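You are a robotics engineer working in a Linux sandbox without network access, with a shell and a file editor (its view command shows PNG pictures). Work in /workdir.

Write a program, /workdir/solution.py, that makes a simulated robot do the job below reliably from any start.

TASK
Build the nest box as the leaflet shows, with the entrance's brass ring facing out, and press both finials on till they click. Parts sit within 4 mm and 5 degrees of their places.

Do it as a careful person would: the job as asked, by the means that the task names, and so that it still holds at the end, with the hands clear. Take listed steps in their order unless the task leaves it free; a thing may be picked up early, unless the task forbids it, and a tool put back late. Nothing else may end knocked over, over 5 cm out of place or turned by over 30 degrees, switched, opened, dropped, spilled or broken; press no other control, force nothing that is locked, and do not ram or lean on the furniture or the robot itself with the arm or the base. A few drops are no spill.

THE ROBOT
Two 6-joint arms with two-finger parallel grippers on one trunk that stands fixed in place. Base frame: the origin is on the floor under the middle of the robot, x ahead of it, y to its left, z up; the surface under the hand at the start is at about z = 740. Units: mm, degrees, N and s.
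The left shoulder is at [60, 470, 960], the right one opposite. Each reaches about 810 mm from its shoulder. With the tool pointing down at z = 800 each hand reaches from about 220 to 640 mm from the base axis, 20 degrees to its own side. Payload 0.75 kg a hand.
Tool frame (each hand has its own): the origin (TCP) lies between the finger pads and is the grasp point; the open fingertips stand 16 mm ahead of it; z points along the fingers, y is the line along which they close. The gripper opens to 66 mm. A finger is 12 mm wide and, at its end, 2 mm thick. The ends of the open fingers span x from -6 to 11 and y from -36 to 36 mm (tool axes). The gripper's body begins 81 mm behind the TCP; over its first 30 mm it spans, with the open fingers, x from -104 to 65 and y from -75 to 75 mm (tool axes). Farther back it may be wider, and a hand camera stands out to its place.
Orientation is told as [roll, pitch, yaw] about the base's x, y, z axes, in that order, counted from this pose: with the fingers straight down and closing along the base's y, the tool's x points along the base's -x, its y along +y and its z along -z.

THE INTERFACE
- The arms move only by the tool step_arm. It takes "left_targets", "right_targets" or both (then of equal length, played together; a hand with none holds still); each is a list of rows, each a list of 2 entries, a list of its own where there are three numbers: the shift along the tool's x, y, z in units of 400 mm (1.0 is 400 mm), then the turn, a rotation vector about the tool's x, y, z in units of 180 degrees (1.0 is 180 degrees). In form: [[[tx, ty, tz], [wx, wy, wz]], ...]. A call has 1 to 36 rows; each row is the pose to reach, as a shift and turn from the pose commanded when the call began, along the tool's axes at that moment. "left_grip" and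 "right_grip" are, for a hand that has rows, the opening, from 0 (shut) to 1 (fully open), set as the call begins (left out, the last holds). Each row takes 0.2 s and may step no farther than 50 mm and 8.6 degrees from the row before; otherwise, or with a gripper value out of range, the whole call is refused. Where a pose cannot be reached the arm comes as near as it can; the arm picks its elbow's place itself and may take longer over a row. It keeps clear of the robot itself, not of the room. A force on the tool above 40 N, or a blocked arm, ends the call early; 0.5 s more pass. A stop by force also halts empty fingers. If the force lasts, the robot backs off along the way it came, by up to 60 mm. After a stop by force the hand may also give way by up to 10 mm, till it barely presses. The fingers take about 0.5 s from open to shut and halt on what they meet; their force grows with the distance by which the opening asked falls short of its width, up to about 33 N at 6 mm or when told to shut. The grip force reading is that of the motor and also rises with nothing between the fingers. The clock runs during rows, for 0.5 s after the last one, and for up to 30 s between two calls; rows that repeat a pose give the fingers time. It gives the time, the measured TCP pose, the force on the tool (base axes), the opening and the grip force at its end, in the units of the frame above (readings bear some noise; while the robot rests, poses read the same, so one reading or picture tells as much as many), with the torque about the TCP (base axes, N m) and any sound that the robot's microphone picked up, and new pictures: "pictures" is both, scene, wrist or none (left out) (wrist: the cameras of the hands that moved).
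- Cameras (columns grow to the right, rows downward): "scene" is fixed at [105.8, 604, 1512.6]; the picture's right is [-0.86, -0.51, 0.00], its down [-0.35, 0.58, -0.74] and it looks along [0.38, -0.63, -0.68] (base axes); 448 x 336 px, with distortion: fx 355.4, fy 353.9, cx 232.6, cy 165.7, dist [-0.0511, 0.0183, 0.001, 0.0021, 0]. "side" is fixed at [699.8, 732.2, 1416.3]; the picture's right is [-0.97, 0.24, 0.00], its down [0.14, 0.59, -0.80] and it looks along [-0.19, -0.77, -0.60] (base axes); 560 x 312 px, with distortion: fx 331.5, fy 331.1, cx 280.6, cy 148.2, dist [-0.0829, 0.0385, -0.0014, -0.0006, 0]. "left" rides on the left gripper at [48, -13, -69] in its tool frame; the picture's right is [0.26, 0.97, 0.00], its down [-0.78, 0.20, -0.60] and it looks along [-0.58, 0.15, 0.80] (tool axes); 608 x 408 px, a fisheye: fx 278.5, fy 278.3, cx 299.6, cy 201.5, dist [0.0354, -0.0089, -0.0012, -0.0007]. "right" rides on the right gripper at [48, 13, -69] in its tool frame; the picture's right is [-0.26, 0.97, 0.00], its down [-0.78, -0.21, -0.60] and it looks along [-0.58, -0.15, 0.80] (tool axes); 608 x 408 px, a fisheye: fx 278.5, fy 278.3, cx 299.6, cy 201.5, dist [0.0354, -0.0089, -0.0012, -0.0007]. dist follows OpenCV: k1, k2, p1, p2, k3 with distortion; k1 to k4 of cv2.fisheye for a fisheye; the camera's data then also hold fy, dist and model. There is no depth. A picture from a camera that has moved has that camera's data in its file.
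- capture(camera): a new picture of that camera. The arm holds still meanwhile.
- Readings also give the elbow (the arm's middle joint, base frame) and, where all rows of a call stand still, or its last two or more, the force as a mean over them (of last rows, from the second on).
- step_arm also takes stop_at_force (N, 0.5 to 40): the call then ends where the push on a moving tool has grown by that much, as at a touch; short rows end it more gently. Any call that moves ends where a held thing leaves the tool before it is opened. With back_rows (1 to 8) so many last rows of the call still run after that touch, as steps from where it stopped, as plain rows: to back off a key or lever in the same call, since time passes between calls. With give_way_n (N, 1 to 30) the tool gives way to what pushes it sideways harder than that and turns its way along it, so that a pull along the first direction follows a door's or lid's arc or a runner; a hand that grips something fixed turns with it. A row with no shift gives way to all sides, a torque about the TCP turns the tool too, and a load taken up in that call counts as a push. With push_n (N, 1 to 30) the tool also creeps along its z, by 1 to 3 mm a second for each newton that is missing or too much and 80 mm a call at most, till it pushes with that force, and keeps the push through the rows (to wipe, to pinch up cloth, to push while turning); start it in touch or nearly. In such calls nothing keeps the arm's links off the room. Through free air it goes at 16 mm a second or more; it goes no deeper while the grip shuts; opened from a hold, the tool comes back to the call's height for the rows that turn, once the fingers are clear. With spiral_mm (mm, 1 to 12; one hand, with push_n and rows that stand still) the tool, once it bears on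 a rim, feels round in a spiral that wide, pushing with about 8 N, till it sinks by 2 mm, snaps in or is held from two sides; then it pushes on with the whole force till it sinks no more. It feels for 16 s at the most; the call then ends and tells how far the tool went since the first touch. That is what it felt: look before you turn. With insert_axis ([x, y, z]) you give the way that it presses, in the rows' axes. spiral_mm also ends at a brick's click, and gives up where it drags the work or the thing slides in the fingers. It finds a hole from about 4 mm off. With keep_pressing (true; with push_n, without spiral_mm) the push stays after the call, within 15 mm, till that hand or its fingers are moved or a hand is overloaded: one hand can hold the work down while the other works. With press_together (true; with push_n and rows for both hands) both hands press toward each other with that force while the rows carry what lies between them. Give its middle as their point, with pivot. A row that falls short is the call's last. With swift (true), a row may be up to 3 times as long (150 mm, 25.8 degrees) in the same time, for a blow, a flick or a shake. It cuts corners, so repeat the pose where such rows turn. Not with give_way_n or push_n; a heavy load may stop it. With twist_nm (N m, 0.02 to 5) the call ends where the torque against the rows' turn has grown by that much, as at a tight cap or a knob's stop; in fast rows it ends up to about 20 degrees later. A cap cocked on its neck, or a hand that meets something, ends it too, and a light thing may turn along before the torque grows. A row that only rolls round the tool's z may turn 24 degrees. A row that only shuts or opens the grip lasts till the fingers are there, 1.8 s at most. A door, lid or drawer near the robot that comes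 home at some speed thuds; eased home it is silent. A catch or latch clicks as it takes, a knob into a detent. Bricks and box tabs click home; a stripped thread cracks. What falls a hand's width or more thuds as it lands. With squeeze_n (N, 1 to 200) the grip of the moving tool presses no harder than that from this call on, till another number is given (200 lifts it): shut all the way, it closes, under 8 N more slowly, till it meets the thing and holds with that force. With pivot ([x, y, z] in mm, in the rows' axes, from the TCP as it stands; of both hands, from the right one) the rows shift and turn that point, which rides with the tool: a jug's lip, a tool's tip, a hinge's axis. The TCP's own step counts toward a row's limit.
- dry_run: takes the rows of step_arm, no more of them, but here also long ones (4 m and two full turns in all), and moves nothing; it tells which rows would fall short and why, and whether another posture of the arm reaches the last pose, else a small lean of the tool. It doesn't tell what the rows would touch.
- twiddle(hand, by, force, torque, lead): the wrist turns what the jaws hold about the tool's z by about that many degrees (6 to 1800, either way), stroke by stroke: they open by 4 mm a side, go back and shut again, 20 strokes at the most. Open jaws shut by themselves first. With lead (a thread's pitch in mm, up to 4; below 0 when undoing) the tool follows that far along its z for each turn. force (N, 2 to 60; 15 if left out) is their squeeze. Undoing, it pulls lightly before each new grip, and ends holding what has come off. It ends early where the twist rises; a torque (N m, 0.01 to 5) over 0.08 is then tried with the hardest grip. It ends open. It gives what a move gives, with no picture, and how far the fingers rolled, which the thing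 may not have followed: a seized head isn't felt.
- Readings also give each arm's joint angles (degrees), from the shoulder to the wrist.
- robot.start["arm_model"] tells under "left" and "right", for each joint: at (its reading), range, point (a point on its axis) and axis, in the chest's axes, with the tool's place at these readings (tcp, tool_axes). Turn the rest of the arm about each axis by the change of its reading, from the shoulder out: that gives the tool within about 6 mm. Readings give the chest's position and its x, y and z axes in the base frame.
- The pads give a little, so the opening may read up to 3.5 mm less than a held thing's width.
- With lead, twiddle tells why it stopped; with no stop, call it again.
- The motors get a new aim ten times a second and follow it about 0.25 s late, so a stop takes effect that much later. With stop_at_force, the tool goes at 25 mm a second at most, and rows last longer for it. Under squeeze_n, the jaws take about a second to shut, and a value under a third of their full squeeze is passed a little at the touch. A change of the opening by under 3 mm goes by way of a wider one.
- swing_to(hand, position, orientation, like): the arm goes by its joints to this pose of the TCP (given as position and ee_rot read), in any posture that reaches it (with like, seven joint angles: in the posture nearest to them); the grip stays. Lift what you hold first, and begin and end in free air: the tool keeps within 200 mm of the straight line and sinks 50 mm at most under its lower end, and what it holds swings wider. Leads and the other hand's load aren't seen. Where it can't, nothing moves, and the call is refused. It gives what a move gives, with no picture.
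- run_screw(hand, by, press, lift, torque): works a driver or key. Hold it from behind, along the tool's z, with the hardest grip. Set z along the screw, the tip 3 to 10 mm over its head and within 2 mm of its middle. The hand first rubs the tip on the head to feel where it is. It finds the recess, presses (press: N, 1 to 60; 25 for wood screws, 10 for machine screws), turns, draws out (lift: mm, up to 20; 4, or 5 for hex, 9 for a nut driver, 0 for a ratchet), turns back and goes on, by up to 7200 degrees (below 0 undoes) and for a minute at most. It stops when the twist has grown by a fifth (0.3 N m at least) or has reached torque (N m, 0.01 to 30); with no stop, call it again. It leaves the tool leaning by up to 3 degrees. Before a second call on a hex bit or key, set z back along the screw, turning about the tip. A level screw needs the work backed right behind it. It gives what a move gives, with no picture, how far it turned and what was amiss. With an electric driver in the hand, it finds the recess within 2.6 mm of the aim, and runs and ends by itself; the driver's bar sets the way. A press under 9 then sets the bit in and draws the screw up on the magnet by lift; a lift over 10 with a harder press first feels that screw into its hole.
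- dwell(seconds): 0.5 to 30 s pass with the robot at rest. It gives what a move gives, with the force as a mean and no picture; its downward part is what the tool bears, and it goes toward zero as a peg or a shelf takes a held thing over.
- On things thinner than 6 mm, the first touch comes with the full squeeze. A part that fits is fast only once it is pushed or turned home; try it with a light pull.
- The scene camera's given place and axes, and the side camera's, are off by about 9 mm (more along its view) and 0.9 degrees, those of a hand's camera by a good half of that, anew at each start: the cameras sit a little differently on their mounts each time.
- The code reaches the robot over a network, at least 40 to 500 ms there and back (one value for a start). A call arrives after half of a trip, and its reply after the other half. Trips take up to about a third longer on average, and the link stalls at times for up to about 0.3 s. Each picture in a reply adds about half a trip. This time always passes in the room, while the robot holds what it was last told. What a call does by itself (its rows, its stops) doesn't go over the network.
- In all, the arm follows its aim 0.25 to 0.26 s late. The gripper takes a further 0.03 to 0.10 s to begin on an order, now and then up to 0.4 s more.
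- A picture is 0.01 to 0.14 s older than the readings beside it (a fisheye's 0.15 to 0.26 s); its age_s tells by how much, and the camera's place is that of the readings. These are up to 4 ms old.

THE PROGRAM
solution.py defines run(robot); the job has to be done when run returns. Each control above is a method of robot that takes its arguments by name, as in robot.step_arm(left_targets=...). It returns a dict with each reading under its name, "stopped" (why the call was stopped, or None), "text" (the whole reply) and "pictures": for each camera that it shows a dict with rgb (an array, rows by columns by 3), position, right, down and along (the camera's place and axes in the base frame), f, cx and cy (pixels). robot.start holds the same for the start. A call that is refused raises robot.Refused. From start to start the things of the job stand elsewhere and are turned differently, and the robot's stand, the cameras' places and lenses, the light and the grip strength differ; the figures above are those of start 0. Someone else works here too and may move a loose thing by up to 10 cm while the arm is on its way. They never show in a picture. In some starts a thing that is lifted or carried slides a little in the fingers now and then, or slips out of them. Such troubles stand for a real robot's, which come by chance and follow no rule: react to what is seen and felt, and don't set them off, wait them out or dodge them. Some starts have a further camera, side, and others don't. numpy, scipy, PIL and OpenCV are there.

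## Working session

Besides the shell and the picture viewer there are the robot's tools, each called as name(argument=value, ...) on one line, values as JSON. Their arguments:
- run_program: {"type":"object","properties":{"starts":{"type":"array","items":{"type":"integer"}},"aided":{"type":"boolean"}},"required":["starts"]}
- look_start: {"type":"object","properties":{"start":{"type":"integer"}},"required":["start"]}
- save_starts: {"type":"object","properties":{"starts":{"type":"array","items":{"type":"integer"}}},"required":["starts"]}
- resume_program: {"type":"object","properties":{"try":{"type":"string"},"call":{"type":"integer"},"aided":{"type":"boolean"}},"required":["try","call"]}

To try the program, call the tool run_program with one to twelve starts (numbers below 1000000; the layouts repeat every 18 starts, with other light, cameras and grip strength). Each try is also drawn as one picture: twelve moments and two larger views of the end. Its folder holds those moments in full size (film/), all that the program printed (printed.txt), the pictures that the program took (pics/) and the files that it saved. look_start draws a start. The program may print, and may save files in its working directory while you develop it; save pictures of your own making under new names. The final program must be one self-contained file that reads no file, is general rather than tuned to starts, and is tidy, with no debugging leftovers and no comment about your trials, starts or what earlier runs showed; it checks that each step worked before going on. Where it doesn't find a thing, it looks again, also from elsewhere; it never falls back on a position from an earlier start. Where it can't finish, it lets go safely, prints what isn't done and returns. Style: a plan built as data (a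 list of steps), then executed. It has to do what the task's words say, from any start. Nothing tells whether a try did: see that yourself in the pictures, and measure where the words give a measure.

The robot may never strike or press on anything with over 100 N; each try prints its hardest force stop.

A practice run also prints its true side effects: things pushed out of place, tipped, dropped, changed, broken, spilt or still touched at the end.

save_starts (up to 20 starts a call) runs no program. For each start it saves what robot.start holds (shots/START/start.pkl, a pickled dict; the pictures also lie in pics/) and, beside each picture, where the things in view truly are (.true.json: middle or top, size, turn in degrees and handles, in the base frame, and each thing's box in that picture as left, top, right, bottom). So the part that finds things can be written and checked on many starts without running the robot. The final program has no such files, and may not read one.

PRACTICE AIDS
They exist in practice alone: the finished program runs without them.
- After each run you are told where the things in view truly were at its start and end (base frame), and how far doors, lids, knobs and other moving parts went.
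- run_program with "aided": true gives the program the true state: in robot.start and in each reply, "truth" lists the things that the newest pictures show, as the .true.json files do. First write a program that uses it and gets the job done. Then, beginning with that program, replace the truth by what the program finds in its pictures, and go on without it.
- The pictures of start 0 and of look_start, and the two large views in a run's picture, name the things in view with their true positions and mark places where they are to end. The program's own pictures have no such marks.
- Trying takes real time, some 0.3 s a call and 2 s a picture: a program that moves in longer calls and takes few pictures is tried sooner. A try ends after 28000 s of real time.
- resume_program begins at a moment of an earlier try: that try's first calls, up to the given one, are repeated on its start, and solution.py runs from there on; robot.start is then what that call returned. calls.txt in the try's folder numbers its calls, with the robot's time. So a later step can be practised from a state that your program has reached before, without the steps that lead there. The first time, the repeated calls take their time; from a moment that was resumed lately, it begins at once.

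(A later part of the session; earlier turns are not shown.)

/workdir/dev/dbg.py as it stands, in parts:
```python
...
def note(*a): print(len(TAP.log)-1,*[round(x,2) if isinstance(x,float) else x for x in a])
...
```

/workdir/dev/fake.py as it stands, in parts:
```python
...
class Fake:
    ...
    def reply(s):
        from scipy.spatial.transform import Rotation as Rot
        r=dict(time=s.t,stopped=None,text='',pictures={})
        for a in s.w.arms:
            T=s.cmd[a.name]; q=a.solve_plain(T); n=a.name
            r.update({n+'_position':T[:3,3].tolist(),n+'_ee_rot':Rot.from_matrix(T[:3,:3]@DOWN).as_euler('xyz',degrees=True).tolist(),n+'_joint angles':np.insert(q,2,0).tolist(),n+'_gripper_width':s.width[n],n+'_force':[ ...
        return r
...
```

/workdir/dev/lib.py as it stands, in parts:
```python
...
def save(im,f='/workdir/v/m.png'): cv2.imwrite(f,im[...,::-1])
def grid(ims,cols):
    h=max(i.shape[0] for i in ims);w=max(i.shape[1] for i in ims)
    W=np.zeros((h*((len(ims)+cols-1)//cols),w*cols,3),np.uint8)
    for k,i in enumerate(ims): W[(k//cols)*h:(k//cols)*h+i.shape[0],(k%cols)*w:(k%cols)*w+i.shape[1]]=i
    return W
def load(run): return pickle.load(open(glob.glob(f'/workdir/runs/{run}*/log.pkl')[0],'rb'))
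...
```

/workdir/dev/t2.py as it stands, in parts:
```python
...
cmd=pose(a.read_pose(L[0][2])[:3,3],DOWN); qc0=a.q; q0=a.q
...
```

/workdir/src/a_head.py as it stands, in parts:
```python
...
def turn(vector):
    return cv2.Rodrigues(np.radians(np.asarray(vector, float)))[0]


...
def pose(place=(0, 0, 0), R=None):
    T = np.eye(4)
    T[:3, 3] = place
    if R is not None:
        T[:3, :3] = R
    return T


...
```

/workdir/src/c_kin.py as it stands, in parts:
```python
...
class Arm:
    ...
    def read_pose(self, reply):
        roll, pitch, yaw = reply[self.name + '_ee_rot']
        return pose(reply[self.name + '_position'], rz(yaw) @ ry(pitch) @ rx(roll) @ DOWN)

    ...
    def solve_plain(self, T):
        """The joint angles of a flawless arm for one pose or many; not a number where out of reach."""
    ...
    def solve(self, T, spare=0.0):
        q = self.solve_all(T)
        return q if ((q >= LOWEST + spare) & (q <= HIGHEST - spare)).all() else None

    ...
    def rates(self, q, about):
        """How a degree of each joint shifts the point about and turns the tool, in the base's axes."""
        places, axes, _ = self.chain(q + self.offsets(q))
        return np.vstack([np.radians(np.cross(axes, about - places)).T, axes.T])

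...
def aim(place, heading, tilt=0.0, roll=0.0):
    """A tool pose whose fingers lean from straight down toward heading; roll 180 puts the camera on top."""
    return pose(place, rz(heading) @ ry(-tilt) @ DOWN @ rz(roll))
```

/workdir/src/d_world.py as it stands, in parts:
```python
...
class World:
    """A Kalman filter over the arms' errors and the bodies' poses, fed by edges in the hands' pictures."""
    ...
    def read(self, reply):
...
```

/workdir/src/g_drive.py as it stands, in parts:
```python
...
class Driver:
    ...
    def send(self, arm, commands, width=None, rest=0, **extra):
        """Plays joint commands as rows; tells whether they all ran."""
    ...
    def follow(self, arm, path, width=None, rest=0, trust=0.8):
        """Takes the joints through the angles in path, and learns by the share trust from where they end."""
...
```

```bash
cd /workdir; cat src/i_skills.py; for f in dev/dbg.py dev/mk.sh dev/e4.py dev/fake.py dev/aid.py dev/lib.py; do echo "#### $f"; cat $f; done
```

```text
# ---------------------------------------------------------------- handling

FORCES = {'finial': (8, 14, 20, 28), 'perch': (3, 6)}
SLIP = np.array([1.5, 0.3, 1.5, 0.8, 2.0, 0.8])


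class Builder(Driver):

    @property
    def floor(self):
        return self.world.of_kind('floor')[0]

    def park(self, arm):
        goal = arm.solve(aim((300, -330 * arm.side, 1090), 25 * arm.side, 15))
        if travel_length(goal - arm.q) > 60:
            self.travel(arm, goal)

    def hold_look(self, arm, slip=1.0):
        """Measures anew how the part lies between the fingers."""
        part = arm.held
        self.world.loosen(part, SLIP * slip, inv(part.local) @ pose(PAD))
        self.look(arm)

    def take(self, arm, part, grip):
        world = self.world
        self.park(world.other(arm))
        self.travel(arm, arm.solve(backed(part.pose() @ grip.T), -2), grip.open)
        self.look(arm)
        goal = part.pose() @ grip.T
        axis = unit(goal[:3, 3] - backed(goal)[:3, 3])
        self.glide(arm, shifted(goal, -axis * RUN))
        self.glide(arm, goal, 4, trust=0.6)
        for _ in range(3):
            across, along = stray(arm.tool(), goal, apply(goal, PAD), axis)
            note('at grip', across, along)
            if across < 1.5 and abs(along) < 1.5:
                break
            self.run_up(arm, goal, axis, 0.6)
        self.grip(arm, 0)
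        note('width', arm.width, self.reply[arm.name + '_finger_force'])
        off = twist_of(inv(grip.T) @ inv(part.pose()) @ arm.tool()) * [1, 0, 1, 0, 1, 0]
        local = inv(grip.T @ nudge(off))
        world.put(part, local, [1.2, 0.6, 1.2, 1, 1.5, 1], arm, inv(local) @ pose(PAD))
        arm.held, arm.grip = part, grip

    def lift(self, arm):
        self.glide(arm, shifted(arm.tool(), UP * LIFT), 7)
        self.hold_look(arm)
        note('lifted', arm.width, arm.held.fit, twist_of(arm.held.local @ arm.grip.T))

    def observe(self, arm, points, distance=170, cost=None):
        q = vantage(self.world, arm, points, distance, cost)
        if q is not None:
            self.travel(arm, q, OPEN)
            self.look(arm)
        return q is not None

    def insert(self, arm, place, same):
        world, part, other = self.world, arm.held, self.world.other(arm)

        def goal(out):
            return place.frame(world) @ place.at(out) @ same @ inv(part.local)

        def off():
            return stray(arm.tool(), goal(place.depth), apply(place.frame(world), place.mouth), axis)

        def state():
            return twist_of(inv(place.frame(world) @ place.T) @ part.pose() @ inv(same))

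        axis = self.floor.pose()[:3, :3] @ place.axis
        mouth = apply(self.floor.pose(), place.mouth)
        self.travel(arm, arm.solve(goal(place.depth + HOVER + RUN), -2))
        self.hold_look(arm)
        note('carried', part.fit, twist_of(part.local @ arm.grip.T))
        self.observe(other, mouth - axis * 8, cost=lambda v: 40 * abs(v @ axis))
        note('observed', part.fit, twist_of(part.local @ arm.grip.T), twist_of(inv(self.floor.pose()) @ place.frame(world)))
        for attempt in range(3):
            self.run_up(arm, goal(place.depth + HOVER + 4), axis, 0.9)
            for k in range(10):
                self.run_up(arm, goal(place.depth + HOVER), axis, 0.6)
                note('  hover', *off())
                if off()[0] < 0.7 + 0.04 * k:
                    self.look(other)
                    note('   seen', *off())
                    if off()[0] < 0.7 + 0.04 * k:
                        break
            home, out = goal(0), place.depth + HOVER
            while out > 0:
                step = min(out + 1, 6 if place.depth - out < 9 else 30)
                self.glide(arm, shifted(home, -axis * (out - step)), 3 if step < 7 else 6, shifted(home, -axis * out), trust=0)
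                out -= step
                left = miss_of(arm.tool(), home)[:3] @ axis
                note('  in', round(out, 1), round(left, 1), state(), arm.force)
                if left - out > 5:
                    break
            if left < place.depth - 5:
                for force in FORCES.get(place.kind, (8,)):
                    self.push(arm, axis * force, mouth.mean(0))
                    note('  push', force, state(), arm.force, arm.width)
            self.relax(arm)
            self.hold_look(arm, 2.5)
            self.look(other)
            note('  seated', part.fit, state(), twist_of(part.local @ arm.grip.T))
            if off()[1] > place.depth - 2:
                return True
            self.glide(arm, shifted(arm.tool(), -axis * (off()[1] + HOVER + RUN)), 6)
            self.hold_look(arm)
        return False

    def release(self, arm, holder, width):
        part = arm.held
        self.world.hand_over(part, holder)
        arm.held = None
        self.grip(arm, width)
        self.glide(arm, backed(arm.tool()), 9)
        self.world.loosen(part, [1, 1, 1, 1, 1, 1])
        self.look(arm)

    def choose(self, place):
        """The best move of a part to place; a part that cannot go there in one grip is first set down elsewhere."""
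        world = self.world
        for _ in range(3):
            frame = place.frame(world)
            parts = [part for part in world.of_kind(place.kind) if part.home is None]
            target = seat(world, parts[0], place, frame)
            moves = [cheapest(resting(world, part, part.pose()), target) for part in parts]
            move = min(filter(None, moves), key=lambda move: move.price, default=None)
            if (move and move.price < 9) or place.kind not in LYING:
                break
            area = [footprint(self.floor.shape, frame)]
            price, first, spot = min((staging(world, part, place, frame, area) for part in parts),
                                     key=lambda option: option[0])
            if first is None or (move and move.price < price):
                break
            self.set_down(first, spot)
        if move is None:
            raise Trouble('found no way to take the %s to its place' % place.kind)
        return move

    def fit(self, place):
        price, part, arm, grip, way = self.choose(place)
        same = SAME[place.kind][way]
        note('FIT', place.kind, round(price, 1), arm.name, part.middle(), 'z', (part.pose() @ grip.T)[:3, 2], grip.T[:3, 3])
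        self.take(arm, part, grip)
        self.lift(arm)
        if not self.insert(arm, place, same):
            raise Trouble('not seated')
        self.release(arm, self.floor, grip.loosed)
        part.home = place.T @ same
        note('DONE', part.fit, twist_of(inv(place.T) @ part.local @ inv(same)))

    def set_down(self, move, goal):
        world = self.world
        price, part, arm, grip, _ = move
        note('MOVE', part.kind, arm.name, price, grip.T[:3, 3], part.middle(), goal[:2, 3], yaw_of(goal))
        self.take(arm, part, grip)
        self.lift(arm)
        self.travel(arm, arm.solve(shifted(goal, UP * LIFT) @ inv(part.local), -2))
        self.hold_look(arm)
        self.glide(arm, shifted(goal, UP * 8) @ inv(part.local), 8)
        self.glide(arm, shifted(goal, -UP) @ inv(part.local), 3, trust=0)
        note('down', miss_of(part.pose(), goal))
        self.release(arm, None, grip.open)
        note('MOVED', part.fit, miss_of(part.pose(), goal))
        flat = miss_of(part.pose(), goal) * [1, 1, 0, 0, 0, 1]
        world.put(part, pose(goal[:3, 3] - flat[:3], turn(-flat[3:]) @ goal[:3, :3]), ON_TABLE)

    def prepare(self, places):
        """Clears a site within reach of both arms and draws the floor board there."""
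        world, floor = self.world, self.floor
        site = site_for(world)
        note('SITE', site[:2, 3])
        there, swept = footprint(floor.shape, site), footprint(floor.shape, floor.pose(), site)
        for _ in range(8):
            parts = [part for part in world.of_kind(*LYING)
                     if in_way(part, footprint(part.shape, part.pose()), there, swept)]
            if not parts:
                break
            for part in parts:
                place = next(place for place in places if place.kind == part.kind)
                _, move, spot = staging(world, part, place, site, [swept])
                if move:
                    self.set_down(move, spot)
                    break
            else:
                raise Trouble('found no way to clear the table')
        for _ in range(4):
            miss = miss_of(floor.pose(), site)
            if norm(miss[:3]) < 14 and abs(miss[5]) < 5:
                return
            source = Station(world, floor, [[floor.pose()]])
            for share in (1, 0.6, 0.3):
                goal = blend(floor.pose(), site, share)
                move = cheapest(source, Station(world, floor, [[blend(floor.pose(), goal, 0.5), goal]]))
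                if move:
                    self.drag(move, goal)
                    break
        raise Trouble('the floor board could not be brought within reach')

    def drag(self, move, goal):
        world = self.world
        price, floor, arm, grip, _ = move
        note('DRAG', arm.name, price, grip.T[:3, 3])
        self.take(arm, floor, grip)
        world.hand_over(floor, None)
        self.glide(arm, shifted(goal @ grip.T, UP * 2), 6, trust=0)
        note('dragged', miss_of(arm.tool(), goal @ grip.T), arm.force, arm.width)
        self.relax(arm)
        there = arm.tool() @ inv(grip.T)
        world.put(floor, pose((*there[:2, 3], TABLE), rz(yaw_of(there))), ON_TABLE * [2, 2, 1, 1, 1, 8], None, pose(grip.T[:3, 3]))
        arm.held = None
        self.grip(arm, grip.loosed)
        self.glide(arm, backed(arm.tool()), 9)
        self.look(arm)
        note('floor', floor.fit, twist_of(floor.pose()), twist_of(goal))
#### dev/dbg.py
import pickle, time, os
np.set_printoptions(suppress=True,linewidth=200,precision=1)
class Tap:
    def __init__(s,robot): s.r=robot; s.start=robot.start; s.Refused=robot.Refused; s.log=[('start',{},robot.start)]
    def __getattr__(s,n):
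        def f(**kw):
            r=getattr(s.r,n)(**kw); s.log.append((n,kw,r))
            odd=[k for k in r if not k.startswith(('left_','right_','chest','left joints','right joints')) and k not in('time','text','stopped','pictures','truth','taken')]
            if r.get('stopped') or odd: print('  !',len(s.log)-1,r.get('stopped'),{k:r[k] for k in odd})
            return r
        return f
def snap(d,arm,name,z=1.5):
    s=d.look(arm); n=len(d.robot.log)-1
    cv2.imwrite(f'o{n:03d}_{name}.png',overlay(d.world,arm,s,z,f'{n} {name}')[...,::-1])
    print('  see',n,name,' '.join(f'{b.kind[:2]}{b.fit*100:.0f}' for b in d.world.bodies if b.seen))
    return s
def keep(d,name):
    w=d.world; st=dict(cov=w.cov,table=w.table,arms=[{k:v for k,v in a.__dict__.items() if k not in('held','grip')} for a in w.arms],
        bodies=[(b.kind,b.local,None if b.holder is None else b.holder.name if isinstance(b.holder,Arm) else w.bodies.index(b.holder),b.home) for b in w.bodies])
    pickle.dump(st,open(name+'.pkl','wb')); print('KEPT',name,'call',len(d.robot.log)-1,'time',d.reply['time'])
def restore(d,f):
    st=pickle.load(open(f,'rb')); w=d.world
    for a,s in zip(w.arms,st['arms']): a.__dict__.update(s)
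    for k,l,h,p in st['bodies']: w.add(k,l,np.zeros(6)).home=p
    for b,(k,l,h,p) in zip(w.bodies,st['bodies']):
        b.holder=None if h is None else w.arms[h=='right'] if isinstance(h,str) else w.bodies[h]
        if isinstance(h,str): b.holder.held=b
    w.cov=st['cov']; w.table=st['table']; d.call('dwell',seconds=.5)
    for b in w.bodies:
        if b.kind=='floor' or b.holder is not None: w.loosen(b,ON_TABLE if b.kind=='floor' else np.ones(6)*.5)
def note(*a): print(len(TAP.log)-1,*[round(x,2) if isinstance(x,float) else x for x in a])
class Dev(Builder):
    def look(d,arm):
        s=Builder.look(d,arm); n=len(d.robot.log)-1
        cv2.imwrite(f'o{n:04d}.jpg',overlay(d.world,arm,s,1.5,f'{n} {arm.name}')[...,::-1])
        bad=[f'{b.kind}:{b.fit*100:.0f}/{b.seen}' for b in d.world.bodies if b.seen>25 and b.fit<.55]
        if bad: print('   poor',n,*bad)
        return s
def run(robot):
    global TAP
    TAP=Tap(robot); t0=time.time()
    if 'RESUME' in globals():
        TAP.start=pickle.load(open(f'/workdir/runs/{RESUME[0]}/start.pkl','rb')); TAP.log=[('start',{},TAP.start)]
    pickle.dump(TAP.start,open('start.pkl','wb')); d=Dev(TAP)
    if 'RESUME' in globals(): restore(d,f'/workdir/runs/{RESUME[0]}/{RESUME[1]}.pkl')
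    try: experiment(d)
    finally:
        keep(d,'last'); pickle.dump(TAP.log,open('log.pkl','wb')); print('real',round(time.time()-t0),'cpu',round(time.process_time()))
def begin(d,k):
    w=d.world; L,R=w.arms
    seed(w,pickle.load(open('/workdir/dev/truths.pkl','rb'))[k%18])
    x=w.of_kind('post rack')[0].local[0,3]-225; w.table=np.array([[x,-600],[x+600,-600],[x+600,650],[x,650]],np.float32)
    f=d.floor; f.local=pose(f.local[:3,3],rz((yaw_of(f.local)+45)%90-45))
    for a in w.arms: w.see(a,Shot(d.robot.start['pictures'][a.name]))
    for a in w.arms:
        d.park(w.other(a))
        for T in (aim((430,-150*a.side,1020),40*a.side,15),aim((450,-200*a.side,1020),40*a.side,25,150)):
            d.travel(a,a.solve(T)); d.look(a)
PLACES=[post_place(1,-1),post_place(1,1),post_place(-1,-1),post_place(-1,1),wall_place('wall',90),wall_place('wall',0),wall_place('wall',180),wall_place('entrance',-90),PERCH_PLACE,gable_place(1),gable_place(-1),roof_place(1),roof_place(-1),RIDGE_PLACE,finial_place(1),finial_place(-1)]
#### dev/mk.sh
#!/bin/bash
# mk.sh experiment.py : build a development solution
cd /workdir/dev; cat ../src/[a-y]_*.py aid.py dbg.py "$@" > ../solution.py; python -m py_compile ../solution.py
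#### dev/e4.py
def experiment(d):
    begin(d,int(os.getcwd().split('start')[-1])); d.prepare(PLACES)
    keep(d,'k0')
    for i,p in enumerate(PLACES[:-1]):
        d.fit(p); keep(d,f'k{i+1}')
#### dev/fake.py
from lib import *
import lib
class Fake:
    """kinematics only; pictures are blank"""
    class Refused(Exception): pass
    def __init__(s,k):
        s.start=pickle.load(open(f'/workdir/shots/{k}/start.pkl','rb')); s.w=World(s.start); s.t=0
        s.cmd={a.name:a.read_pose(s.start) for a in s.w.arms}; s.width={a.name:66. for a in s.w.arms}
    def reply(s):
        from scipy.spatial.transform import Rotation as Rot
        r=dict(time=s.t,stopped=None,text='',pictures={})
        for a in s.w.arms:
            T=s.cmd[a.name]; q=a.solve_plain(T); n=a.name
            r.update({n+'_position':T[:3,3].tolist(),n+'_ee_rot':Rot.from_matrix(T[:3,:3]@DOWN).as_euler('xyz',degrees=True).tolist(),n+'_joint angles':np.insert(q,2,0).tolist(),n+'_gripper_width':s.width[n],n+'_force':[0,0,0],n+'_finger_force':0})
        return r
    def step_arm(s,**kw):
        for n in s.cmd:
            if n+'_targets' in kw:
                B=s.cmd[n]; assert 1<=len(kw[n+'_targets'])<=36
                for t,w in kw[n+'_targets']:
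                    T=B@pose(np.array(t)*400,turn(np.array(w)*180)); d=twist_of(inv(s.cmd[n])@T); assert norm(d[:3])<50 and norm(d[3:])<8.6; s.cmd[n]=T; s.t+=.2
                if n+'_grip' in kw: s.width[n]=kw[n+'_grip']*66
        s.t+=.8; return s.reply()
    def capture(s,camera):
        p=dict(s.start['pictures'][camera]); p['rgb']=p['rgb']*0; return dict(pictures={camera:p})
if __name__=='__main__':
    D='/tmp/fk/start'+sys.argv[1]; os.makedirs(D,exist_ok=True); os.chdir(D)
    g={}; exec(compile(open('/workdir/solution.py').read(),'solution.py','exec'),g); g['FRICTION']*=0; g['STIFFNESS']*=1e4; g['Dev'].look=lambda *a:None; g['World'].see=lambda *a,**k:[]
    g['run'](Fake(int(sys.argv[1])))
#### dev/aid.py
def truth_scene(things):
    out=[];posts=[];walls=[];roofs=[]
    for t in things:
        n=t['name'];c=np.array(t['centre'],float);y=t['yaw']
        if 'floor' in n: out.append(['floor',pose(c-[0,0,9],rz(y))])
        elif 'post' in n: out.append(['post',pose(c-[0,0,68],rz(y))]);posts.append(c)
        elif 'wall' in n: out.append(['entrance' if 'entr' in n else 'wall',pose(c-[0,0,69],rz(y))]);walls.append(c)
        elif 'gable' in n: out.append(['gable',pose([c[0],c[1],740],rz(y))])
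        elif 'roof' in n: out.append(['roof',pose(c-[0,0,55],rz(y))]);roofs.append(c)
        elif 'ridge' in n: out.append(['ridge',pose([c[0],c[1],740],rz(y))])
        elif 'finial' in n: out.append(['finial',pose([c[0],c[1],740])])
        elif 'perch' in n: out.append(['perch',pose([c[0],c[1],746.6],rz(y+90))@pose([9,0,0])])
    if len(posts)==4: out.append(['post rack',pose([*np.mean(posts,0)[:2],740])])
    if len(walls)==4: out.append(['wall rack',pose([*np.mean(walls,0)[:2],740])])
    if len(roofs)==2: out.append(['roof rack',pose([*np.mean(roofs,0)[:2],740],rz(-3))])
    return out
def seed(world,things):
    for k,T in truth_scene(things):
        d=np.array([.7,.7,.3,.5,.5,1]) if k in('post','wall','entrance','roof','perch') else ON_TABLE*.7
        world.add(k,T,d)
def overlay(world,arm,shot,z=1.5,text=''):
    im=cv2.resize(shot.rgb,None,fx=z,fy=z,interpolation=cv2.INTER_CUBIC)
    for b,t in world.traces(arm,shot,[0,1]+world.bodies,0.016).items():
        col=(0,255,255) if not isinstance(b,Body) else (0,255,0) if b.fit>=.5 else (255,0,255)
        for u,v in t.pixels: cv2.circle(im,(int((u+.5)*z*4-2),int((v+.5)*z*4-2)),3,col,-1,cv2.LINE_AA,2)
    cv2.putText(im,text,(4,16),0,.5,(255,255,0),1)
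    return im
#### dev/lib.py
import os
os.environ.setdefault('OMP_NUM_THREADS','1'); os.environ.setdefault('OPENBLAS_NUM_THREADS','1')
import glob, pickle, json, time, sys, types
_m=types.ModuleType('sol'); sys.modules['sol']=_m
for _f in sorted(glob.glob('/workdir/src/[a-y]_*.py')): exec(compile(open(_f).read(),_f,'exec'),_m.__dict__)
globals().update({k:v for k,v in _m.__dict__.items() if not k.startswith('__')})
np.set_printoptions(suppress=True,linewidth=200,precision=2)
exec(open('/workdir/dev/aid.py').read())
def start_truth(s):
    seen={}
    for f in glob.glob(f'/workdir/shots/{s%18}/pics/*.true.json'):
        for t in json.load(open(f))['things']: seen[(t['name'],tuple(t['centre']))]=t
    return [seen[k] for k in sorted(seen)]
def save(im,f='/workdir/v/m.png'): cv2.imwrite(f,im[...,::-1])
def grid(ims,cols):
    h=max(i.shape[0] for i in ims);w=max(i.shape[1] for i in ims)
    W=np.zeros((h*((len(ims)+cols-1)//cols),w*cols,3),np.uint8)
    for k,i in enumerate(ims): W[(k//cols)*h:(k//cols)*h+i.shape[0],(k%cols)*w:(k%cols)*w+i.shape[1]]=i
    return W
def load(run): return pickle.load(open(glob.glob(f'/workdir/runs/{run}*/log.pkl')[0],'rb'))
COL=dict(floor=(230,160,70),post=(120,70,30),wall=(220,200,120),entrance=(255,220,0),gable=(240,220,170),roof=(0,160,160),ridge=(255,255,255),finial=(255,0,0),perch=(150,70,30))
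def topdown(things,text='',s=.4,extra=()):
    im=np.full((int(660*s),int(1250*s),3),(70,100,90),np.uint8)
    px=lambda P:np.c_[(625-P[:,1])*s,(830-P[:,0])*s].round().astype(np.int32)
    for y in (470,-470): cv2.circle(im,tuple(px(np.array([[60,y]]))[0].tolist()),int(590*s),(100,130,160),1)
    for k,T in sorted(things,key=lambda t:'rack' not in t[0]):
        cv2.fillConvexPoly(im,cv2.convexHull(px(apply(T,SHAPES[k].corners))),COL.get(k,(170,150,110)))
    for P in extra: cv2.polylines(im,[cv2.convexHull(px(P))],True,(255,0,255),1)
    cv2.putText(im,text,(4,16),0,.5,(255,255,0),1); im[-1]=0; im[:,-1]=0
    return im
```

View /workdir/start0/pics/000_scene.png

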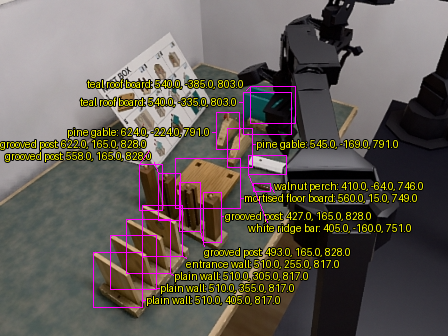

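```bash
cd /workdir; ls runs/011_start0 | head -30; ls runs/011_start0 | wc -l; ls v pics | head -60; tail -n 60 runs/011_start0/printed.txt | cut -c1-170
```

```text
calls.txt
film
film.png
k0.pkl
k1.pkl
k2.pkl
k3.pkl
k4.pkl
last.pkl
log.pkl
o0003.jpg
o0005.jpg
o0009.jpg
o0011.jpg
o0014.jpg
o0021.jpg
o0023.jpg
o0028.jpg
o0030.jpg
o0038.jpg
o0041.jpg
o0046.jpg
o0048.jpg
o0050.jpg
o0054.jpg
o0058.jpg
o0059.jpg
o0061.jpg
o0070.jpg
o0072.jpg
79
pics:

v:
all_scene.png
all_side.png
left.png
m.png
m2.png
m3.png
right.png
scene.png
side.png
161   in -1.0 1.6 [ 1.4  1.7  1.6  0.4  0.1 -0.1] [-0.3 -1.6  7. ]
162   push 8 [ 1.3  1.5 -0.1  0.4 -0.   0.1] [-1.5  3.1  5.4] 27.0
   poor 165 post:46/197
165   seated 0.46 [-0.  -0.2  0.2 -0.9  0.6 -0.1] [-1.5  0.2  1.3 -0.7  2.5 -0.6]
168 DONE 0.94 [-0.4  0.  -0.2 -0.4  0.1  0.1]
KEPT k4 call 168 time 356.6
168 FIT wall 5.2 left [510.6 305.7 816.8] z [ 0.4  0.  -0.9] [-16.5   0.  127.5]
173 at grip 3.03 1.19
174 at grip 0.58 0.03
175 width 6.9 32.6
177 lifted 6.9 0.77 [ 0.4  0.1 -0.7  0.4  1.   0.2]
179 carried 0.83 [ 0.6 -0.1 -0.5  0.4  1.5  0.1]
181 observed 0.88 [ 0.1 -0.1 -0.3  0.3  0.9  0.4] [ 0.  -1.2 -0.1 -0.4  0.  -0.2]
183   hover 0.37 -2.04
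184    seen 0.93 -2.16
185   hover 1.1 -3.56
186   hover 1.03 -2.17
187   hover 0.64 -3.86
188    seen 0.95 -3.94
189   hover 0.6 -6.06
190    seen 0.75 -6.28
191   in 137.0 141.3 [ -2.3  -0.9 141.4  -0.5   0.5  -0.1] [ 20.1 -17.8   8.4]
192   in 131.0 141.4 [ -3.8  -1.3 141.6  -0.8   1.   -0.1] [ 18.1 -16.2  10.6]
195   seated 0.92 [ -3.7  -1.2 141.7  -0.9   0.8   0.1] [ 0.2 -0.1 -0.4  0.2  1.   0.3]
199   hover 0.88 -3.05
200   hover 0.93 -3.59
201   hover 0.89 -6.5
202   hover 1.07 -1.46
203   hover 0.93 -1.65
204   hover 1.32 -2.37
205   hover 1.24 -2.62
206   hover 1.33 -2.13
207   hover 1.24 -3.49
208   hover 1.3 -4.86
209   in 137.0 141.3 [ -3.3  -0.5 141.5  -0.4   0.6   0. ] [-14.2  12.6  -3. ]
210   in 131.0 140.3 [ -6.7  -0.7 140.7  -0.5   1.3  -0.2] [ 14.9 -13.4  18.5]
213   seated 0.59 [ -2.2  -0.3 140.9  -0.5  -0.8  -0.1] [ 0.3 -0.2 -1.   0.2  3.5 -0. ]
217   hover 0.16 -1.9
218    seen 1.53 -2.46
219   hover 0.6 -4.2
220    seen 0.57 -4.12
221   in 137.0 141.6 [ -2.7   0.7 141.7  -0.3   0.4  -0.3] [ 21.  -17.9   8.8]
222   in 131.0 139.7 [ -4.7   0.4 140.   -0.5   1.   -0.2] [ 19.6 -16.4   9.1]
225   seated 0.88 [ -5.2   0.8 139.7  -0.4   1.   -0.2] [-0.3 -0.1 -0.5  0.2  3.   0.2]
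KEPT last call 227 time 453.1
real 711 cpu 59
Traceback (most recent call last):
  File "solution.py", line 1531, in run
    try: experiment(d)
         ~~~~~~~~~~^^^
  File "solution.py", line 1549, in experiment
    d.fit(p); keep(d,f'k{i+1}')
    ~~~~~^^^
  File "solution.py", line 1390, in fit
    raise Trouble('not seated')
<run_path>.Trouble: not seated
```

```bash
cd /workdir/dev; cat t2.py; cat > t7.py <<'E'
from lib import *
# regression of read joint torque on (command - reading)
for run in sys.argv[1:]:
    log=load(run); w=World(log[0][2]); cmd={a.name:a.read_pose(log[0][2]) for a in w.arms}; D=[]
    for n,kw,r in log[1:]:
        if n!='step_arm': continue
        for a in w.arms:
            k=a.name+'_targets'
            if k in kw:
                t,v=kw[k][-1]; cmd[a.name]=cmd[a.name]@pose(np.array(t)*400,turn(np.array(v)*180))
                if r['stopped']: cmd[a.name]=a.read_pose(r)
                q=a.solve_plain(a.read_pose(r)); qc=a.solve_plain(cmd[a.name])
                J=a.rates(q,a.read_pose(r)[:3,3])
                tau=np.degrees(J[:3].T@np.array(r[a.name+'_force']))/1000+J[3:].T@np.array(r[a.name+'_wrist_torque'])
                D.append(np.r_[qc-q,tau])
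    D=np.array(D); D=D[np.isfinite(D).all(1)]
    print(run,len(D))
    for j in range(6):
        A=np.c_[D[:,j],np.ones(len(D))]; c=np.linalg.lstsq(A,D[:,6+j],rcond=None)[0]
        print(j,'slope',c,'resid',np.std(D[:,6+j]-A@c).round(2),'lag pct',np.percentile(D[:,j],[2,10,25,50,75,90,98]))
E
python t7.py 011_start0 011_start15
```

```text
from lib import *
L=load(sys.argv[1]); w=World(L[0][2]); a=w.arms[sys.argv[2]=='right']; h=a.name
cmd=pose(a.read_pose(L[0][2])[:3,3],DOWN); qc0=a.q; q0=a.q
for i,(n,kw,r) in enumerate(L):
    if n=='step_arm' and h+'_targets' in kw:
        t,v=kw[h+'_targets'][-1]; cmd=cmd@pose(np.array(t)*400,turn(np.array(v)*180)); a.read(r); qc=a.solve_plain(cmd)
        if int(sys.argv[3])<=i<int(sys.argv[4]): print(i,len(kw[h+'_targets']),' '.join('%5.2f'%np.clip(x,-9.99,9.99) for x in qc-qc0),'|',' '.join('%5.2f'%np.clip(x,-9.99,9.99) for x in a.q-q0),'|',' '.join('%5.2f'%x for x in qc-a.q))
        qc0,q0=qc,a.q
011_start0 162
0 slope [-1.22 -0.19] resid 0.89 lag pct [-0.22 -0.12 -0.01  0.1   0.22  0.33  0.49]
1 slope [-1.15 -1.37] resid 2.42 lag pct [-2.29 -1.99 -1.22  0.3   0.54  0.81  0.97]
2 slope [-4.94 -0.31] resid 3.04 lag pct [-0.82 -0.37 -0.11  0.19  0.53  0.87  1.08]
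3 slope [-0.15 -0.01] resid 0.29 lag pct [-1.28 -0.81 -0.48 -0.22  0.01  0.14  0.26]
4 slope [ 0.6  -0.52] resid 2.7 lag pct [-1.   -0.75 -0.53 -0.27 -0.08  0.18  0.56]
5 slope [-0.01  0.  ] resid 0.05 lag pct [-0.47 -0.26 -0.14  0.01  0.27  0.56  0.85]
011_start15 196
0 slope [-1.63  0.09] resid 1.01 lag pct [-0.29 -0.18 -0.08 -0.01  0.1   0.19  0.5 ]
1 slope [-0.79 -1.56] resid 2.32 lag pct [-2.61 -2.21 -1.39  0.3   0.6   0.79  1.02]
2 slope [-4.19 -0.82] resid 2.8 lag pct [-0.88 -0.47 -0.04  0.31  0.58  0.82  1.23]
3 slope [-0.15  0.01] resid 0.23 lag pct [-0.82 -0.46 -0.06  0.21  0.36  0.48  0.68]
4 slope [ 1.4  -0.75] resid 2.85 lag pct [-1.   -0.68 -0.48 -0.28  0.01  0.23  0.47]
5 slope [-0.04 -0.01] resid 0.04 lag pct [-0.64 -0.35 -0.21 -0.05  0.16  0.38  0.71]
```

```bash
cd /workdir/dev; cat > t8.py <<'E'
from lib import *
log=load(sys.argv[1]); ims=[]
for a in sys.argv[2:]:
    n,u,v,r=map(int,a.split(','))
    p=list(log[n][2]['pictures'].values())[0]['rgb']
    c=p[max(0,v-r*2//3):v+r*2//3,max(0,u-r):u+r]
    ims.append(cv2.resize(c,(660,440),interpolation=cv2.INTER_CUBIC))
save(grid(ims,2))
E
python t8.py 011_start0 184,304,204,304 190,304,204,304 194,304,204,304 195,304,204,304
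```

```text
(no output)
```

View /workdir/v/m.png

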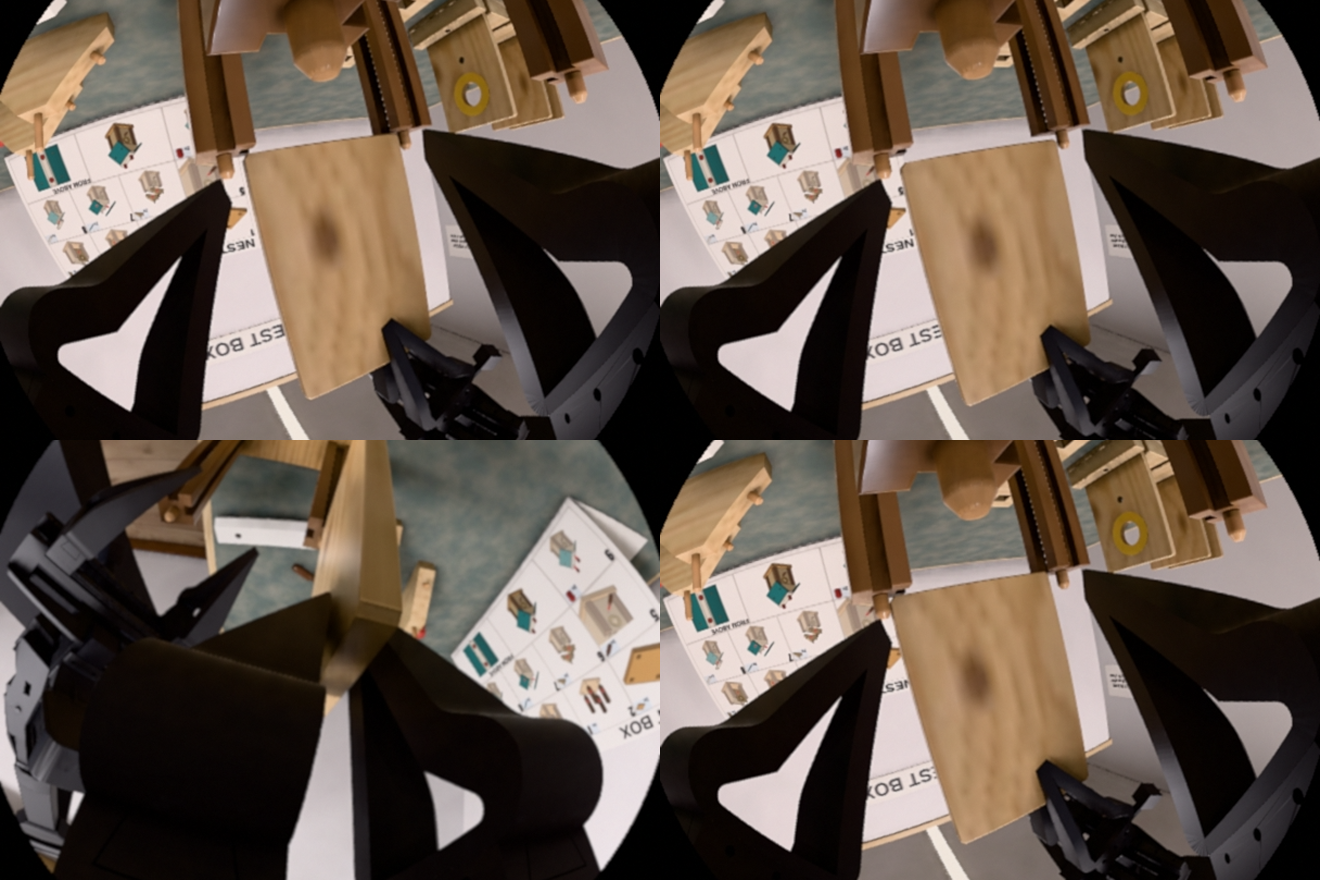

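```bash
cd /workdir/dev; python - <<'E'
import re
s=open('dbg.py').read()
s=s.replace("'truth','taken')","'truth','taken','stops so far')")
s=s.replace("if r.get('stopped') or odd: print('  !',len(s.log)-1,r.get('stopped'),{k:r[k] for k in odd})","if r.get('stopped') or odd: note('  !',r.get('stopped'),{k:r[k] for k in odd})")
s=s.replace("print('KEPT',name,'call',len(d.robot.log)-1,'time',d.reply['time'])","note('KEPT',name,'time',d.reply['time'])")
s=s.replace("def note(*a): print(len(TAP.log)-1,*[round(x,2) if isinstance(x,float) else x for x in a])","def note(*a):\n    with open('notes.txt','a') as f: print(len(TAP.log)-1,*[round(x,2) if isinstance(x,float) else x for x in a],file=f)")
s=s.replace("if bad: print('   poor',n,*bad)","if bad: note('   poor',*bad)")
s=s.replace("    try: experiment(d)\n","    try: experiment(d)\n    except Exception as e:\n        import traceback; note(traceback.format_exc()); print('FAILED',repr(e))\n")
open('dbg.py','w').write(s)
E
cat > e8.py <<'E'
def experiment(d):
    np.set_printoptions(precision=2)
    w=d.world; a=w.arms[0]; w.table=None
    q=a.solve(aim((400,100,1040),-60,24))
    d.follow(a,list(np.linspace(a.q,q,12)),rest=1,trust=0)
    note('q',a.q,'lag',a.command-a.q)
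    def step(j,by,rows=1):
        q0=a.q; c=a.command.copy(); c[j]+=by
        d.send(a,np.linspace(a.command,c,rows+1)[1:])
        note('J%d %+.2f'%(j+1,by),' '.join('%5.2f'%x for x in a.q-q0),'| lag %5.2f'%(a.command-a.q)[j])
    for j,f in ((1,1.1),(2,.33),(0,.16),(4,.25),(5,.2),(3,.25)):
        for sign in (1,-1):
            step(j,sign*(2*f+.5),2)
            for by in (.05,.05,.05,.1,.1,.1,.2,.2,.4,.4): step(j,sign*by)
E
./mk.sh e8.py
```

```text
(no output)
```

run_program(starts=[2], aided=true)

```text
start 2: the program ran to its end; ended at 111 s after 133 calls; force stops 0; side effects: none; picture: runs/012_start2/film.png
truly, at the start (base frame, mm): mortised floor board middle [558.0, 54.0, 749.0], turned -104.0 degrees; grooved post middle [377.0, 215.0, 828.0], turned -90.0 degrees; grooved post middle [443.0, 215.0, 828.0], turned 90.0 degrees; grooved post middle [508.0, 215.0, 828.0], turned 0.0 degrees; grooved post middle [572.0, 215.0, 828.0], turned -90.0 degrees; entrance wall middle [460.0, 305.0, 817.0], turned 0.0 degrees; plain wall middle [460.0, 355.0, 817.0], turned 0.0 degrees; plain wall middle [460.0, 405.0, 817.0], turned 0.0 degrees; plain wall middle [460.0, 455.0, 817.0], turned 0.0 degrees; walnut perch middle [407.0, -40.0, 746.0], turned -83.0 degrees; pine gable middle [486.0, -157.0, 791.0], turned -83.0 degrees; pine gable middle [541.0, -165.0, 791.0], turned -91.0 degrees; teal roof board middle [490.0, -285.0, 803.0], turned -3.0 degrees; teal roof board middle [490.0, -335.0, 803.0], turned -3.0 degrees; white ridge bar middle [321.0, -171.0, 751.0], turned -99.0 degrees; red finial middle [642.0, -120.0, 756.0], turned 50.0 degrees
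truly, at the end (base frame, mm): mortised floor board middle [558.0, 54.0, 749.0], turned -104.0 degrees; grooved post middle [377.0, 215.0, 828.0], turned -90.0 degrees; grooved post middle [443.0, 215.0, 828.0], turned 90.0 degrees; grooved post middle [508.0, 215.0, 828.0], turned 0.0 degrees; grooved post middle [572.0, 215.0, 828.0], turned -90.0 degrees; entrance wall middle [460.0, 305.0, 817.0], turned 0.0 degrees; plain wall middle [460.0, 355.0, 817.0], turned 0.0 degrees; plain wall middle [460.0, 405.0, 817.0], turned 0.0 degrees; plain wall middle [460.0, 455.0, 817.0], turned 0.0 degrees; walnut perch middle [407.0, -40.0, 746.0], turned -83.0 degrees; pine gable middle [486.0, -157.0, 791.0], turned -83.0 degrees; pine gable middle [541.0, -165.0, 791.0], turned -91.0 degrees; teal roof board middle [490.0, -285.0, 803.0], turned -3.0 degrees; teal roof board middle [490.0, -335.0, 803.0], turned -3.0 degrees; white ridge bar middle [321.0, -171.0, 751.0], turned -99.0 degrees; red finial middle [642.0, -120.0, 756.0], turned 50.0 degrees
real 123 cpu 2
```

```bash
cd /workdir/runs/012_start2; cut -d' ' -f2- notes.txt | head -134 | awk 'NR==1{print;next}{a[NR]=$0}END{for(i=2;i<=67;i++)print a[i] "   " a[i+66]}'
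```

```text
q [ 45.1   13.23  80.49   6.67  63.77 -16.5 ] lag [ 0.08  0.48 -0.15  0.32 -0.41 -0.44]
J2 +2.70  0.04  2.36  0.03  0.23 -0.47 -0.39 | lag  0.82   J5 +1.00 -0.07  0.00 -0.00 -0.00  0.73  0.22 | lag -0.04
J2 +0.05  0.02  0.10  0.03 -0.03 -0.03  0.02 | lag  0.77   J5 +0.05 -0.03 -0.02  0.00  0.01  0.02 -0.03 | lag -0.00
J2 +0.05  0.00  0.00  0.02  0.00 -0.02 -0.00 | lag  0.82   J5 +0.05 -0.01  0.01 -0.04  0.00  0.03 -0.01 | lag  0.02
J2 +0.05 -0.01  0.13 -0.02  0.09  0.02 -0.06 | lag  0.74   J5 +0.05  0.00 -0.00 -0.02 -0.00  0.02  0.00 | lag  0.05
J2 +0.10  0.03  0.04  0.04 -0.08 -0.21  0.06 | lag  0.80   J5 +0.10  0.03 -0.07  0.23 -0.04 -0.07  0.03 | lag  0.22
J2 +0.10  0.01  0.35 -0.12  0.06  0.30 -0.03 | lag  0.55   J5 +0.10  0.02 -0.05  0.08 -0.07 -0.04 -0.05 | lag  0.36
J2 +0.10 -0.05  0.19 -0.11 -0.00  0.33 -0.04 | lag  0.45   J5 +0.10  0.00  0.00  0.00  0.00  0.00  0.00 | lag  0.46
J2 +0.20  0.04  0.06 -0.00 -0.09 -0.18  0.07 | lag  0.60   J5 +0.20 -0.04 -0.04  0.01  0.09  0.37  0.03 | lag  0.29
J2 +0.20  0.00  0.04  0.05  0.06 -0.39  0.05 | lag  0.76   J5 +0.20  0.00 -0.03  0.04  0.00 -0.01 -0.00 | lag  0.50
J2 +0.40  0.03  0.48  0.04 -0.07  0.09  0.01 | lag  0.68   J5 +0.40 -0.01  0.01 -0.02 -0.22  0.79  0.00 | lag  0.12
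J2 +0.40 -0.00  0.42  0.03  0.05  0.19 -0.06 | lag  0.66   J5 +0.40 -0.02  0.03 -0.08  0.09  0.49 -0.05 | lag  0.02
J2 -2.70 -0.05 -0.67 -0.04 -0.15  0.16 -0.01 | lag -1.37   J5 -1.00  0.03 -0.03 -0.08  0.00 -0.42  0.12 | lag -0.56
J2 -0.05  0.02 -0.10  0.08 -0.08 -0.10  0.06 | lag -1.31   J5 -0.05 -0.02  0.00 -0.04  0.04 -0.06 -0.03 | lag -0.55
J2 -0.05  0.03 -0.02 -0.03 -0.01  0.04  0.04 | lag -1.34   J5 -0.05 -0.00  0.03 -0.07 -0.00  0.05  0.01 | lag -0.65
J2 -0.05 -0.01 -0.07  0.07  0.04 -0.09 -0.03 | lag -1.33   J5 -0.05  0.05 -0.01  0.00 -0.04 -0.83 -0.04 | lag  0.14
J2 -0.10  0.00 -0.00 -0.06  0.03  0.07 -0.10 | lag -1.43   J5 -0.10 -0.01 -0.01  0.04  0.01 -0.02 -0.01 | lag  0.06
J2 -0.10  0.00 -0.04 -0.01 -0.00  0.04  0.01 | lag -1.49   J5 -0.10  0.00  0.00  0.00  0.00  0.00  0.00 | lag -0.04
J2 -0.10  0.02 -0.14 -0.05 -0.03 -0.13  0.05 | lag -1.45   J5 -0.10  0.01 -0.01  0.02 -0.00 -0.01  0.01 | lag -0.13
J2 -0.20 -0.00 -0.12  0.08  0.03 -0.06 -0.01 | lag -1.53   J5 -0.20 -0.01  0.01 -0.04  0.00  0.03 -0.01 | lag -0.36
J2 -0.20 -0.02 -0.28 -0.06 -0.02  0.02  0.03 | lag -1.46   J5 -0.20 -0.01 -0.00  0.04  0.17 -0.31  0.01 | lag -0.25
J2 -0.40  0.03 -0.28 -0.03 -0.04 -0.01  0.08 | lag -1.57   J5 -0.40  0.03  0.02 -0.11 -0.31 -0.31  0.08 | lag -0.34
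J2 -0.40 -0.02 -0.37 -0.02  0.02  0.08 -0.08 | lag -1.60   J5 -0.40 -0.10 -0.05  0.16  0.31 -0.87 -0.25 | lag  0.12
J3 +1.16  0.05 -0.44  1.11 -0.07 -0.18  0.11 | lag -0.01   J6 +0.90  0.00 -0.00 -0.01 -0.04  0.20  0.66 | lag  0.47
J3 +0.05 -0.02  0.01 -0.04  0.01  0.14 -0.12 | lag  0.08   J6 +0.05  0.02 -0.00 -0.00 -0.05 -0.22  0.04 | lag  0.47
J3 +0.05  0.01 -0.02  0.00 -0.00  0.01  0.01 | lag  0.13   J6 +0.05  0.00  0.00  0.00  0.00  0.00  0.00 | lag  0.52
J3 +0.05 -0.02 -0.01 -0.05  0.18  0.10  0.00 | lag  0.23   J6 +0.05  0.01 -0.05  0.09 -0.03  0.05  0.48 | lag  0.10
J3 +0.10 -0.00 -0.08  0.11  0.04 -0.13 -0.02 | lag  0.21   J6 +0.10  0.00 -0.00 -0.03 -0.00  0.04  0.00 | lag  0.19
J3 +0.10  0.01  0.01  0.02 -0.03  0.07  0.02 | lag  0.29   J6 +0.10  0.00  0.00  0.00  0.00  0.00  0.00 | lag  0.29
J3 +0.10  0.02 -0.01  0.21 -0.03 -0.10  0.01 | lag  0.19   J6 +0.10 -0.01 -0.02  0.00  0.00  0.01 -0.01 | lag  0.40
J3 +0.20 -0.02 -0.01  0.01 -0.03  0.10 -0.00 | lag  0.38   J6 +0.20  0.06  0.04 -0.07 -0.04  0.22  0.44 | lag  0.16
J3 +0.20 -0.03 -0.05  0.51  0.04 -0.24 -0.00 | lag  0.07   J6 +0.20 -0.01 -0.02 -0.01  0.00  0.03 -0.01 | lag  0.36
J3 +0.40  0.04  0.04  0.27 -0.13  0.07  0.07 | lag  0.20   J6 +0.40  0.02  0.01  0.05 -0.12 -0.41  0.52 | lag  0.24
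J3 +0.40 -0.01 -0.10  0.28  0.06  0.05 -0.05 | lag  0.32   J6 +0.40 -0.04 -0.03  0.06  0.15  0.10  0.27 | lag  0.37
J3 -1.16 -0.02  0.06 -0.51 -0.10  0.11 -0.02 | lag -0.33   J6 -0.90  0.00  0.00 -0.03 -0.01  0.03 -0.45 | lag -0.08
J3 -0.05  0.04  0.00 -0.31 -0.07  0.19  0.00 | lag -0.08   J6 -0.05  0.00  0.00  0.00  0.00  0.00  0.00 | lag -0.13
J3 -0.05 -0.01 -0.04  0.01  0.03 -0.06 -0.02 | lag -0.13   J6 -0.05 -0.01 -0.02  0.00  0.00  0.01 -0.01 | lag -0.17
J3 -0.05  0.00 -0.00 -0.03 -0.00  0.04  0.00 | lag -0.15   J6 -0.05  0.00  0.00  0.00  0.00  0.00  0.00 | lag -0.22
J3 -0.10  0.02 -0.05  0.05  0.26 -0.35  0.08 | lag -0.30   J6 -0.10  0.01  0.01 -0.04 -0.01  0.02  0.01 | lag -0.33
J3 -0.10 -0.01  0.01 -0.05  0.00  0.04 -0.00 | lag -0.35   J6 -0.10  0.02 -0.00 -0.01 -0.06  0.01 -0.32 | lag -0.11
J3 -0.10 -0.02 -0.04  0.03  0.08 -0.07 -0.14 | lag -0.48   J6 -0.10  0.00 -0.00 -0.02 -0.00  0.02  0.00 | lag -0.21
J3 -0.20 -0.02  0.01 -0.15 -0.00  0.14 -0.00 | lag -0.53   J6 -0.20 -0.00 -0.05  0.09  0.03 -0.14 -0.02 | lag -0.39
J3 -0.20  0.04 -0.01 -0.32 -0.08  0.10  0.11 | lag -0.41   J6 -0.20 -0.01  0.00 -0.03  0.02  0.03 -0.29 | lag -0.30
J3 -0.40 -0.04 -0.04 -0.19 -0.17 -0.03 -0.13 | lag -0.62   J6 -0.40 -0.01  0.00 -0.03  0.02  0.03 -0.29 | lag -0.41
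J3 -0.40 -0.01  0.01 -0.60  0.31  0.15  0.01 | lag -0.42   J6 -0.40  0.02  0.01 -0.01 -0.08 -0.01 -0.50 | lag -0.32
J1 +0.82  0.81 -0.04 -0.05 -0.12 -0.05  0.16 | lag -0.03   J4 +1.00 -0.04 -0.02  0.04  0.64 -0.06 -0.15 | lag  0.53
J1 +0.05  0.03 -0.04  0.02  0.02 -0.08  0.02 | lag -0.00   J4 +0.05  0.04 -0.00 -0.02 -0.02  0.01  0.04 | lag  0.59
J1 +0.05 -0.01 -0.04  0.00  0.04  0.05 -0.11 | lag  0.06   J4 +0.05  0.01  0.01 -0.02 -0.00  0.00  0.01 | lag  0.65
J1 +0.05 -0.00  0.02 -0.09 -0.00  0.07  0.01 | lag  0.11   J4 +0.05  0.01 -0.02  0.00 -0.00  0.01  0.01 | lag  0.70
J1 +0.10  0.04 -0.02 -0.02  0.02 -0.16 -0.15 | lag  0.16   J4 +0.10  0.02  0.05 -0.08  0.48  0.05 -0.01 | lag  0.33
J1 +0.10  0.09  0.01 -0.05 -0.07  0.03 -0.06 | lag  0.17   J4 +0.10  0.00  0.00  0.00  0.00  0.00  0.00 | lag  0.43
J1 +0.10  0.14 -0.05  0.08  0.02 -0.13  0.03 | lag  0.13   J4 +0.10 -0.01 -0.06  0.10  0.04 -0.13 -0.03 | lag  0.49
J1 +0.20  0.30  0.02 -0.06 -0.09  0.02  0.23 | lag  0.02   J4 +0.20  0.02 -0.06  0.07  0.48  0.01 -0.02 | lag  0.21
J1 +0.20  0.16 -0.03  0.01  0.12  0.06 -0.09 | lag  0.07   J4 +0.20  0.02 -0.00 -0.02 -0.01  0.02  0.02 | lag  0.42
J1 +0.40  0.30 -0.05  0.06  0.21 -0.06 -0.00 | lag  0.17   J4 +0.40 -0.03  0.03 -0.08  0.39  0.05 -0.02 | lag  0.43
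J1 +0.40  0.50  0.00 -0.05 -0.49  0.02  0.04 | lag  0.07   J4 +0.40  0.02  0.05 -0.05  0.37 -0.01  0.03 | lag  0.46
J1 -0.82 -0.54 -0.01 -0.04  0.15 -0.01 -0.10 | lag -0.22   J4 -1.00 -0.02 -0.05  0.05 -0.37  0.01 -0.03 | lag -0.17
J1 -0.05 -0.02 -0.00 -0.02  0.01  0.02 -0.02 | lag -0.25   J4 -0.05 -0.02 -0.02  0.03 -0.48 -0.03  0.02 | lag  0.26
J1 -0.05  0.00 -0.00 -0.02 -0.00  0.02  0.00 | lag -0.30   J4 -0.05  0.00  0.00  0.00  0.00  0.00  0.00 | lag  0.21
J1 -0.05 -0.19  0.02 -0.03  0.08  0.03 -0.21 | lag -0.16   J4 -0.05  0.00 -0.00 -0.02 -0.00  0.02  0.00 | lag  0.16
J1 -0.10 -0.04 -0.05  0.08  0.05 -0.23  0.03 | lag -0.21   J4 -0.10  0.00  0.00  0.00  0.00  0.00  0.00 | lag  0.06
J1 -0.10 -0.16  0.00 -0.02  0.13  0.06 -0.11 | lag -0.16   J4 -0.10  0.04 -0.02  0.01 -0.13 -0.02  0.10 | lag  0.09
J1 -0.10 -0.14 -0.01  0.01 -0.02 -0.01  0.06 | lag -0.11   J4 -0.10 -0.01 -0.01  0.02  0.00 -0.00 -0.01 | lag -0.02
J1 -0.20 -0.10 -0.05  0.02 -0.14  0.09  0.06 | lag -0.21   J4 -0.20  0.02  0.04 -0.02 -0.45 -0.03 -0.05 | lag  0.23
J1 -0.20 -0.21  0.04 -0.09 -0.07  0.13  0.12 | lag -0.20   J4 -0.20  0.00 -0.00 -0.02 -0.00  0.02  0.00 | lag  0.03
J1 -0.40 -0.55  0.02 -0.04  0.27 -0.01 -0.16 | lag -0.05   J4 -0.40 -0.05 -0.00 -0.03 -0.46  0.02 -0.02 | lag  0.10
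J1 -0.40 -0.32 -0.02 -0.02 -0.06  0.24  0.01 | lag -0.13   J4 -0.40  0.03  0.04 -0.08 -0.49  0.12 -0.02 | lag  0.19
```

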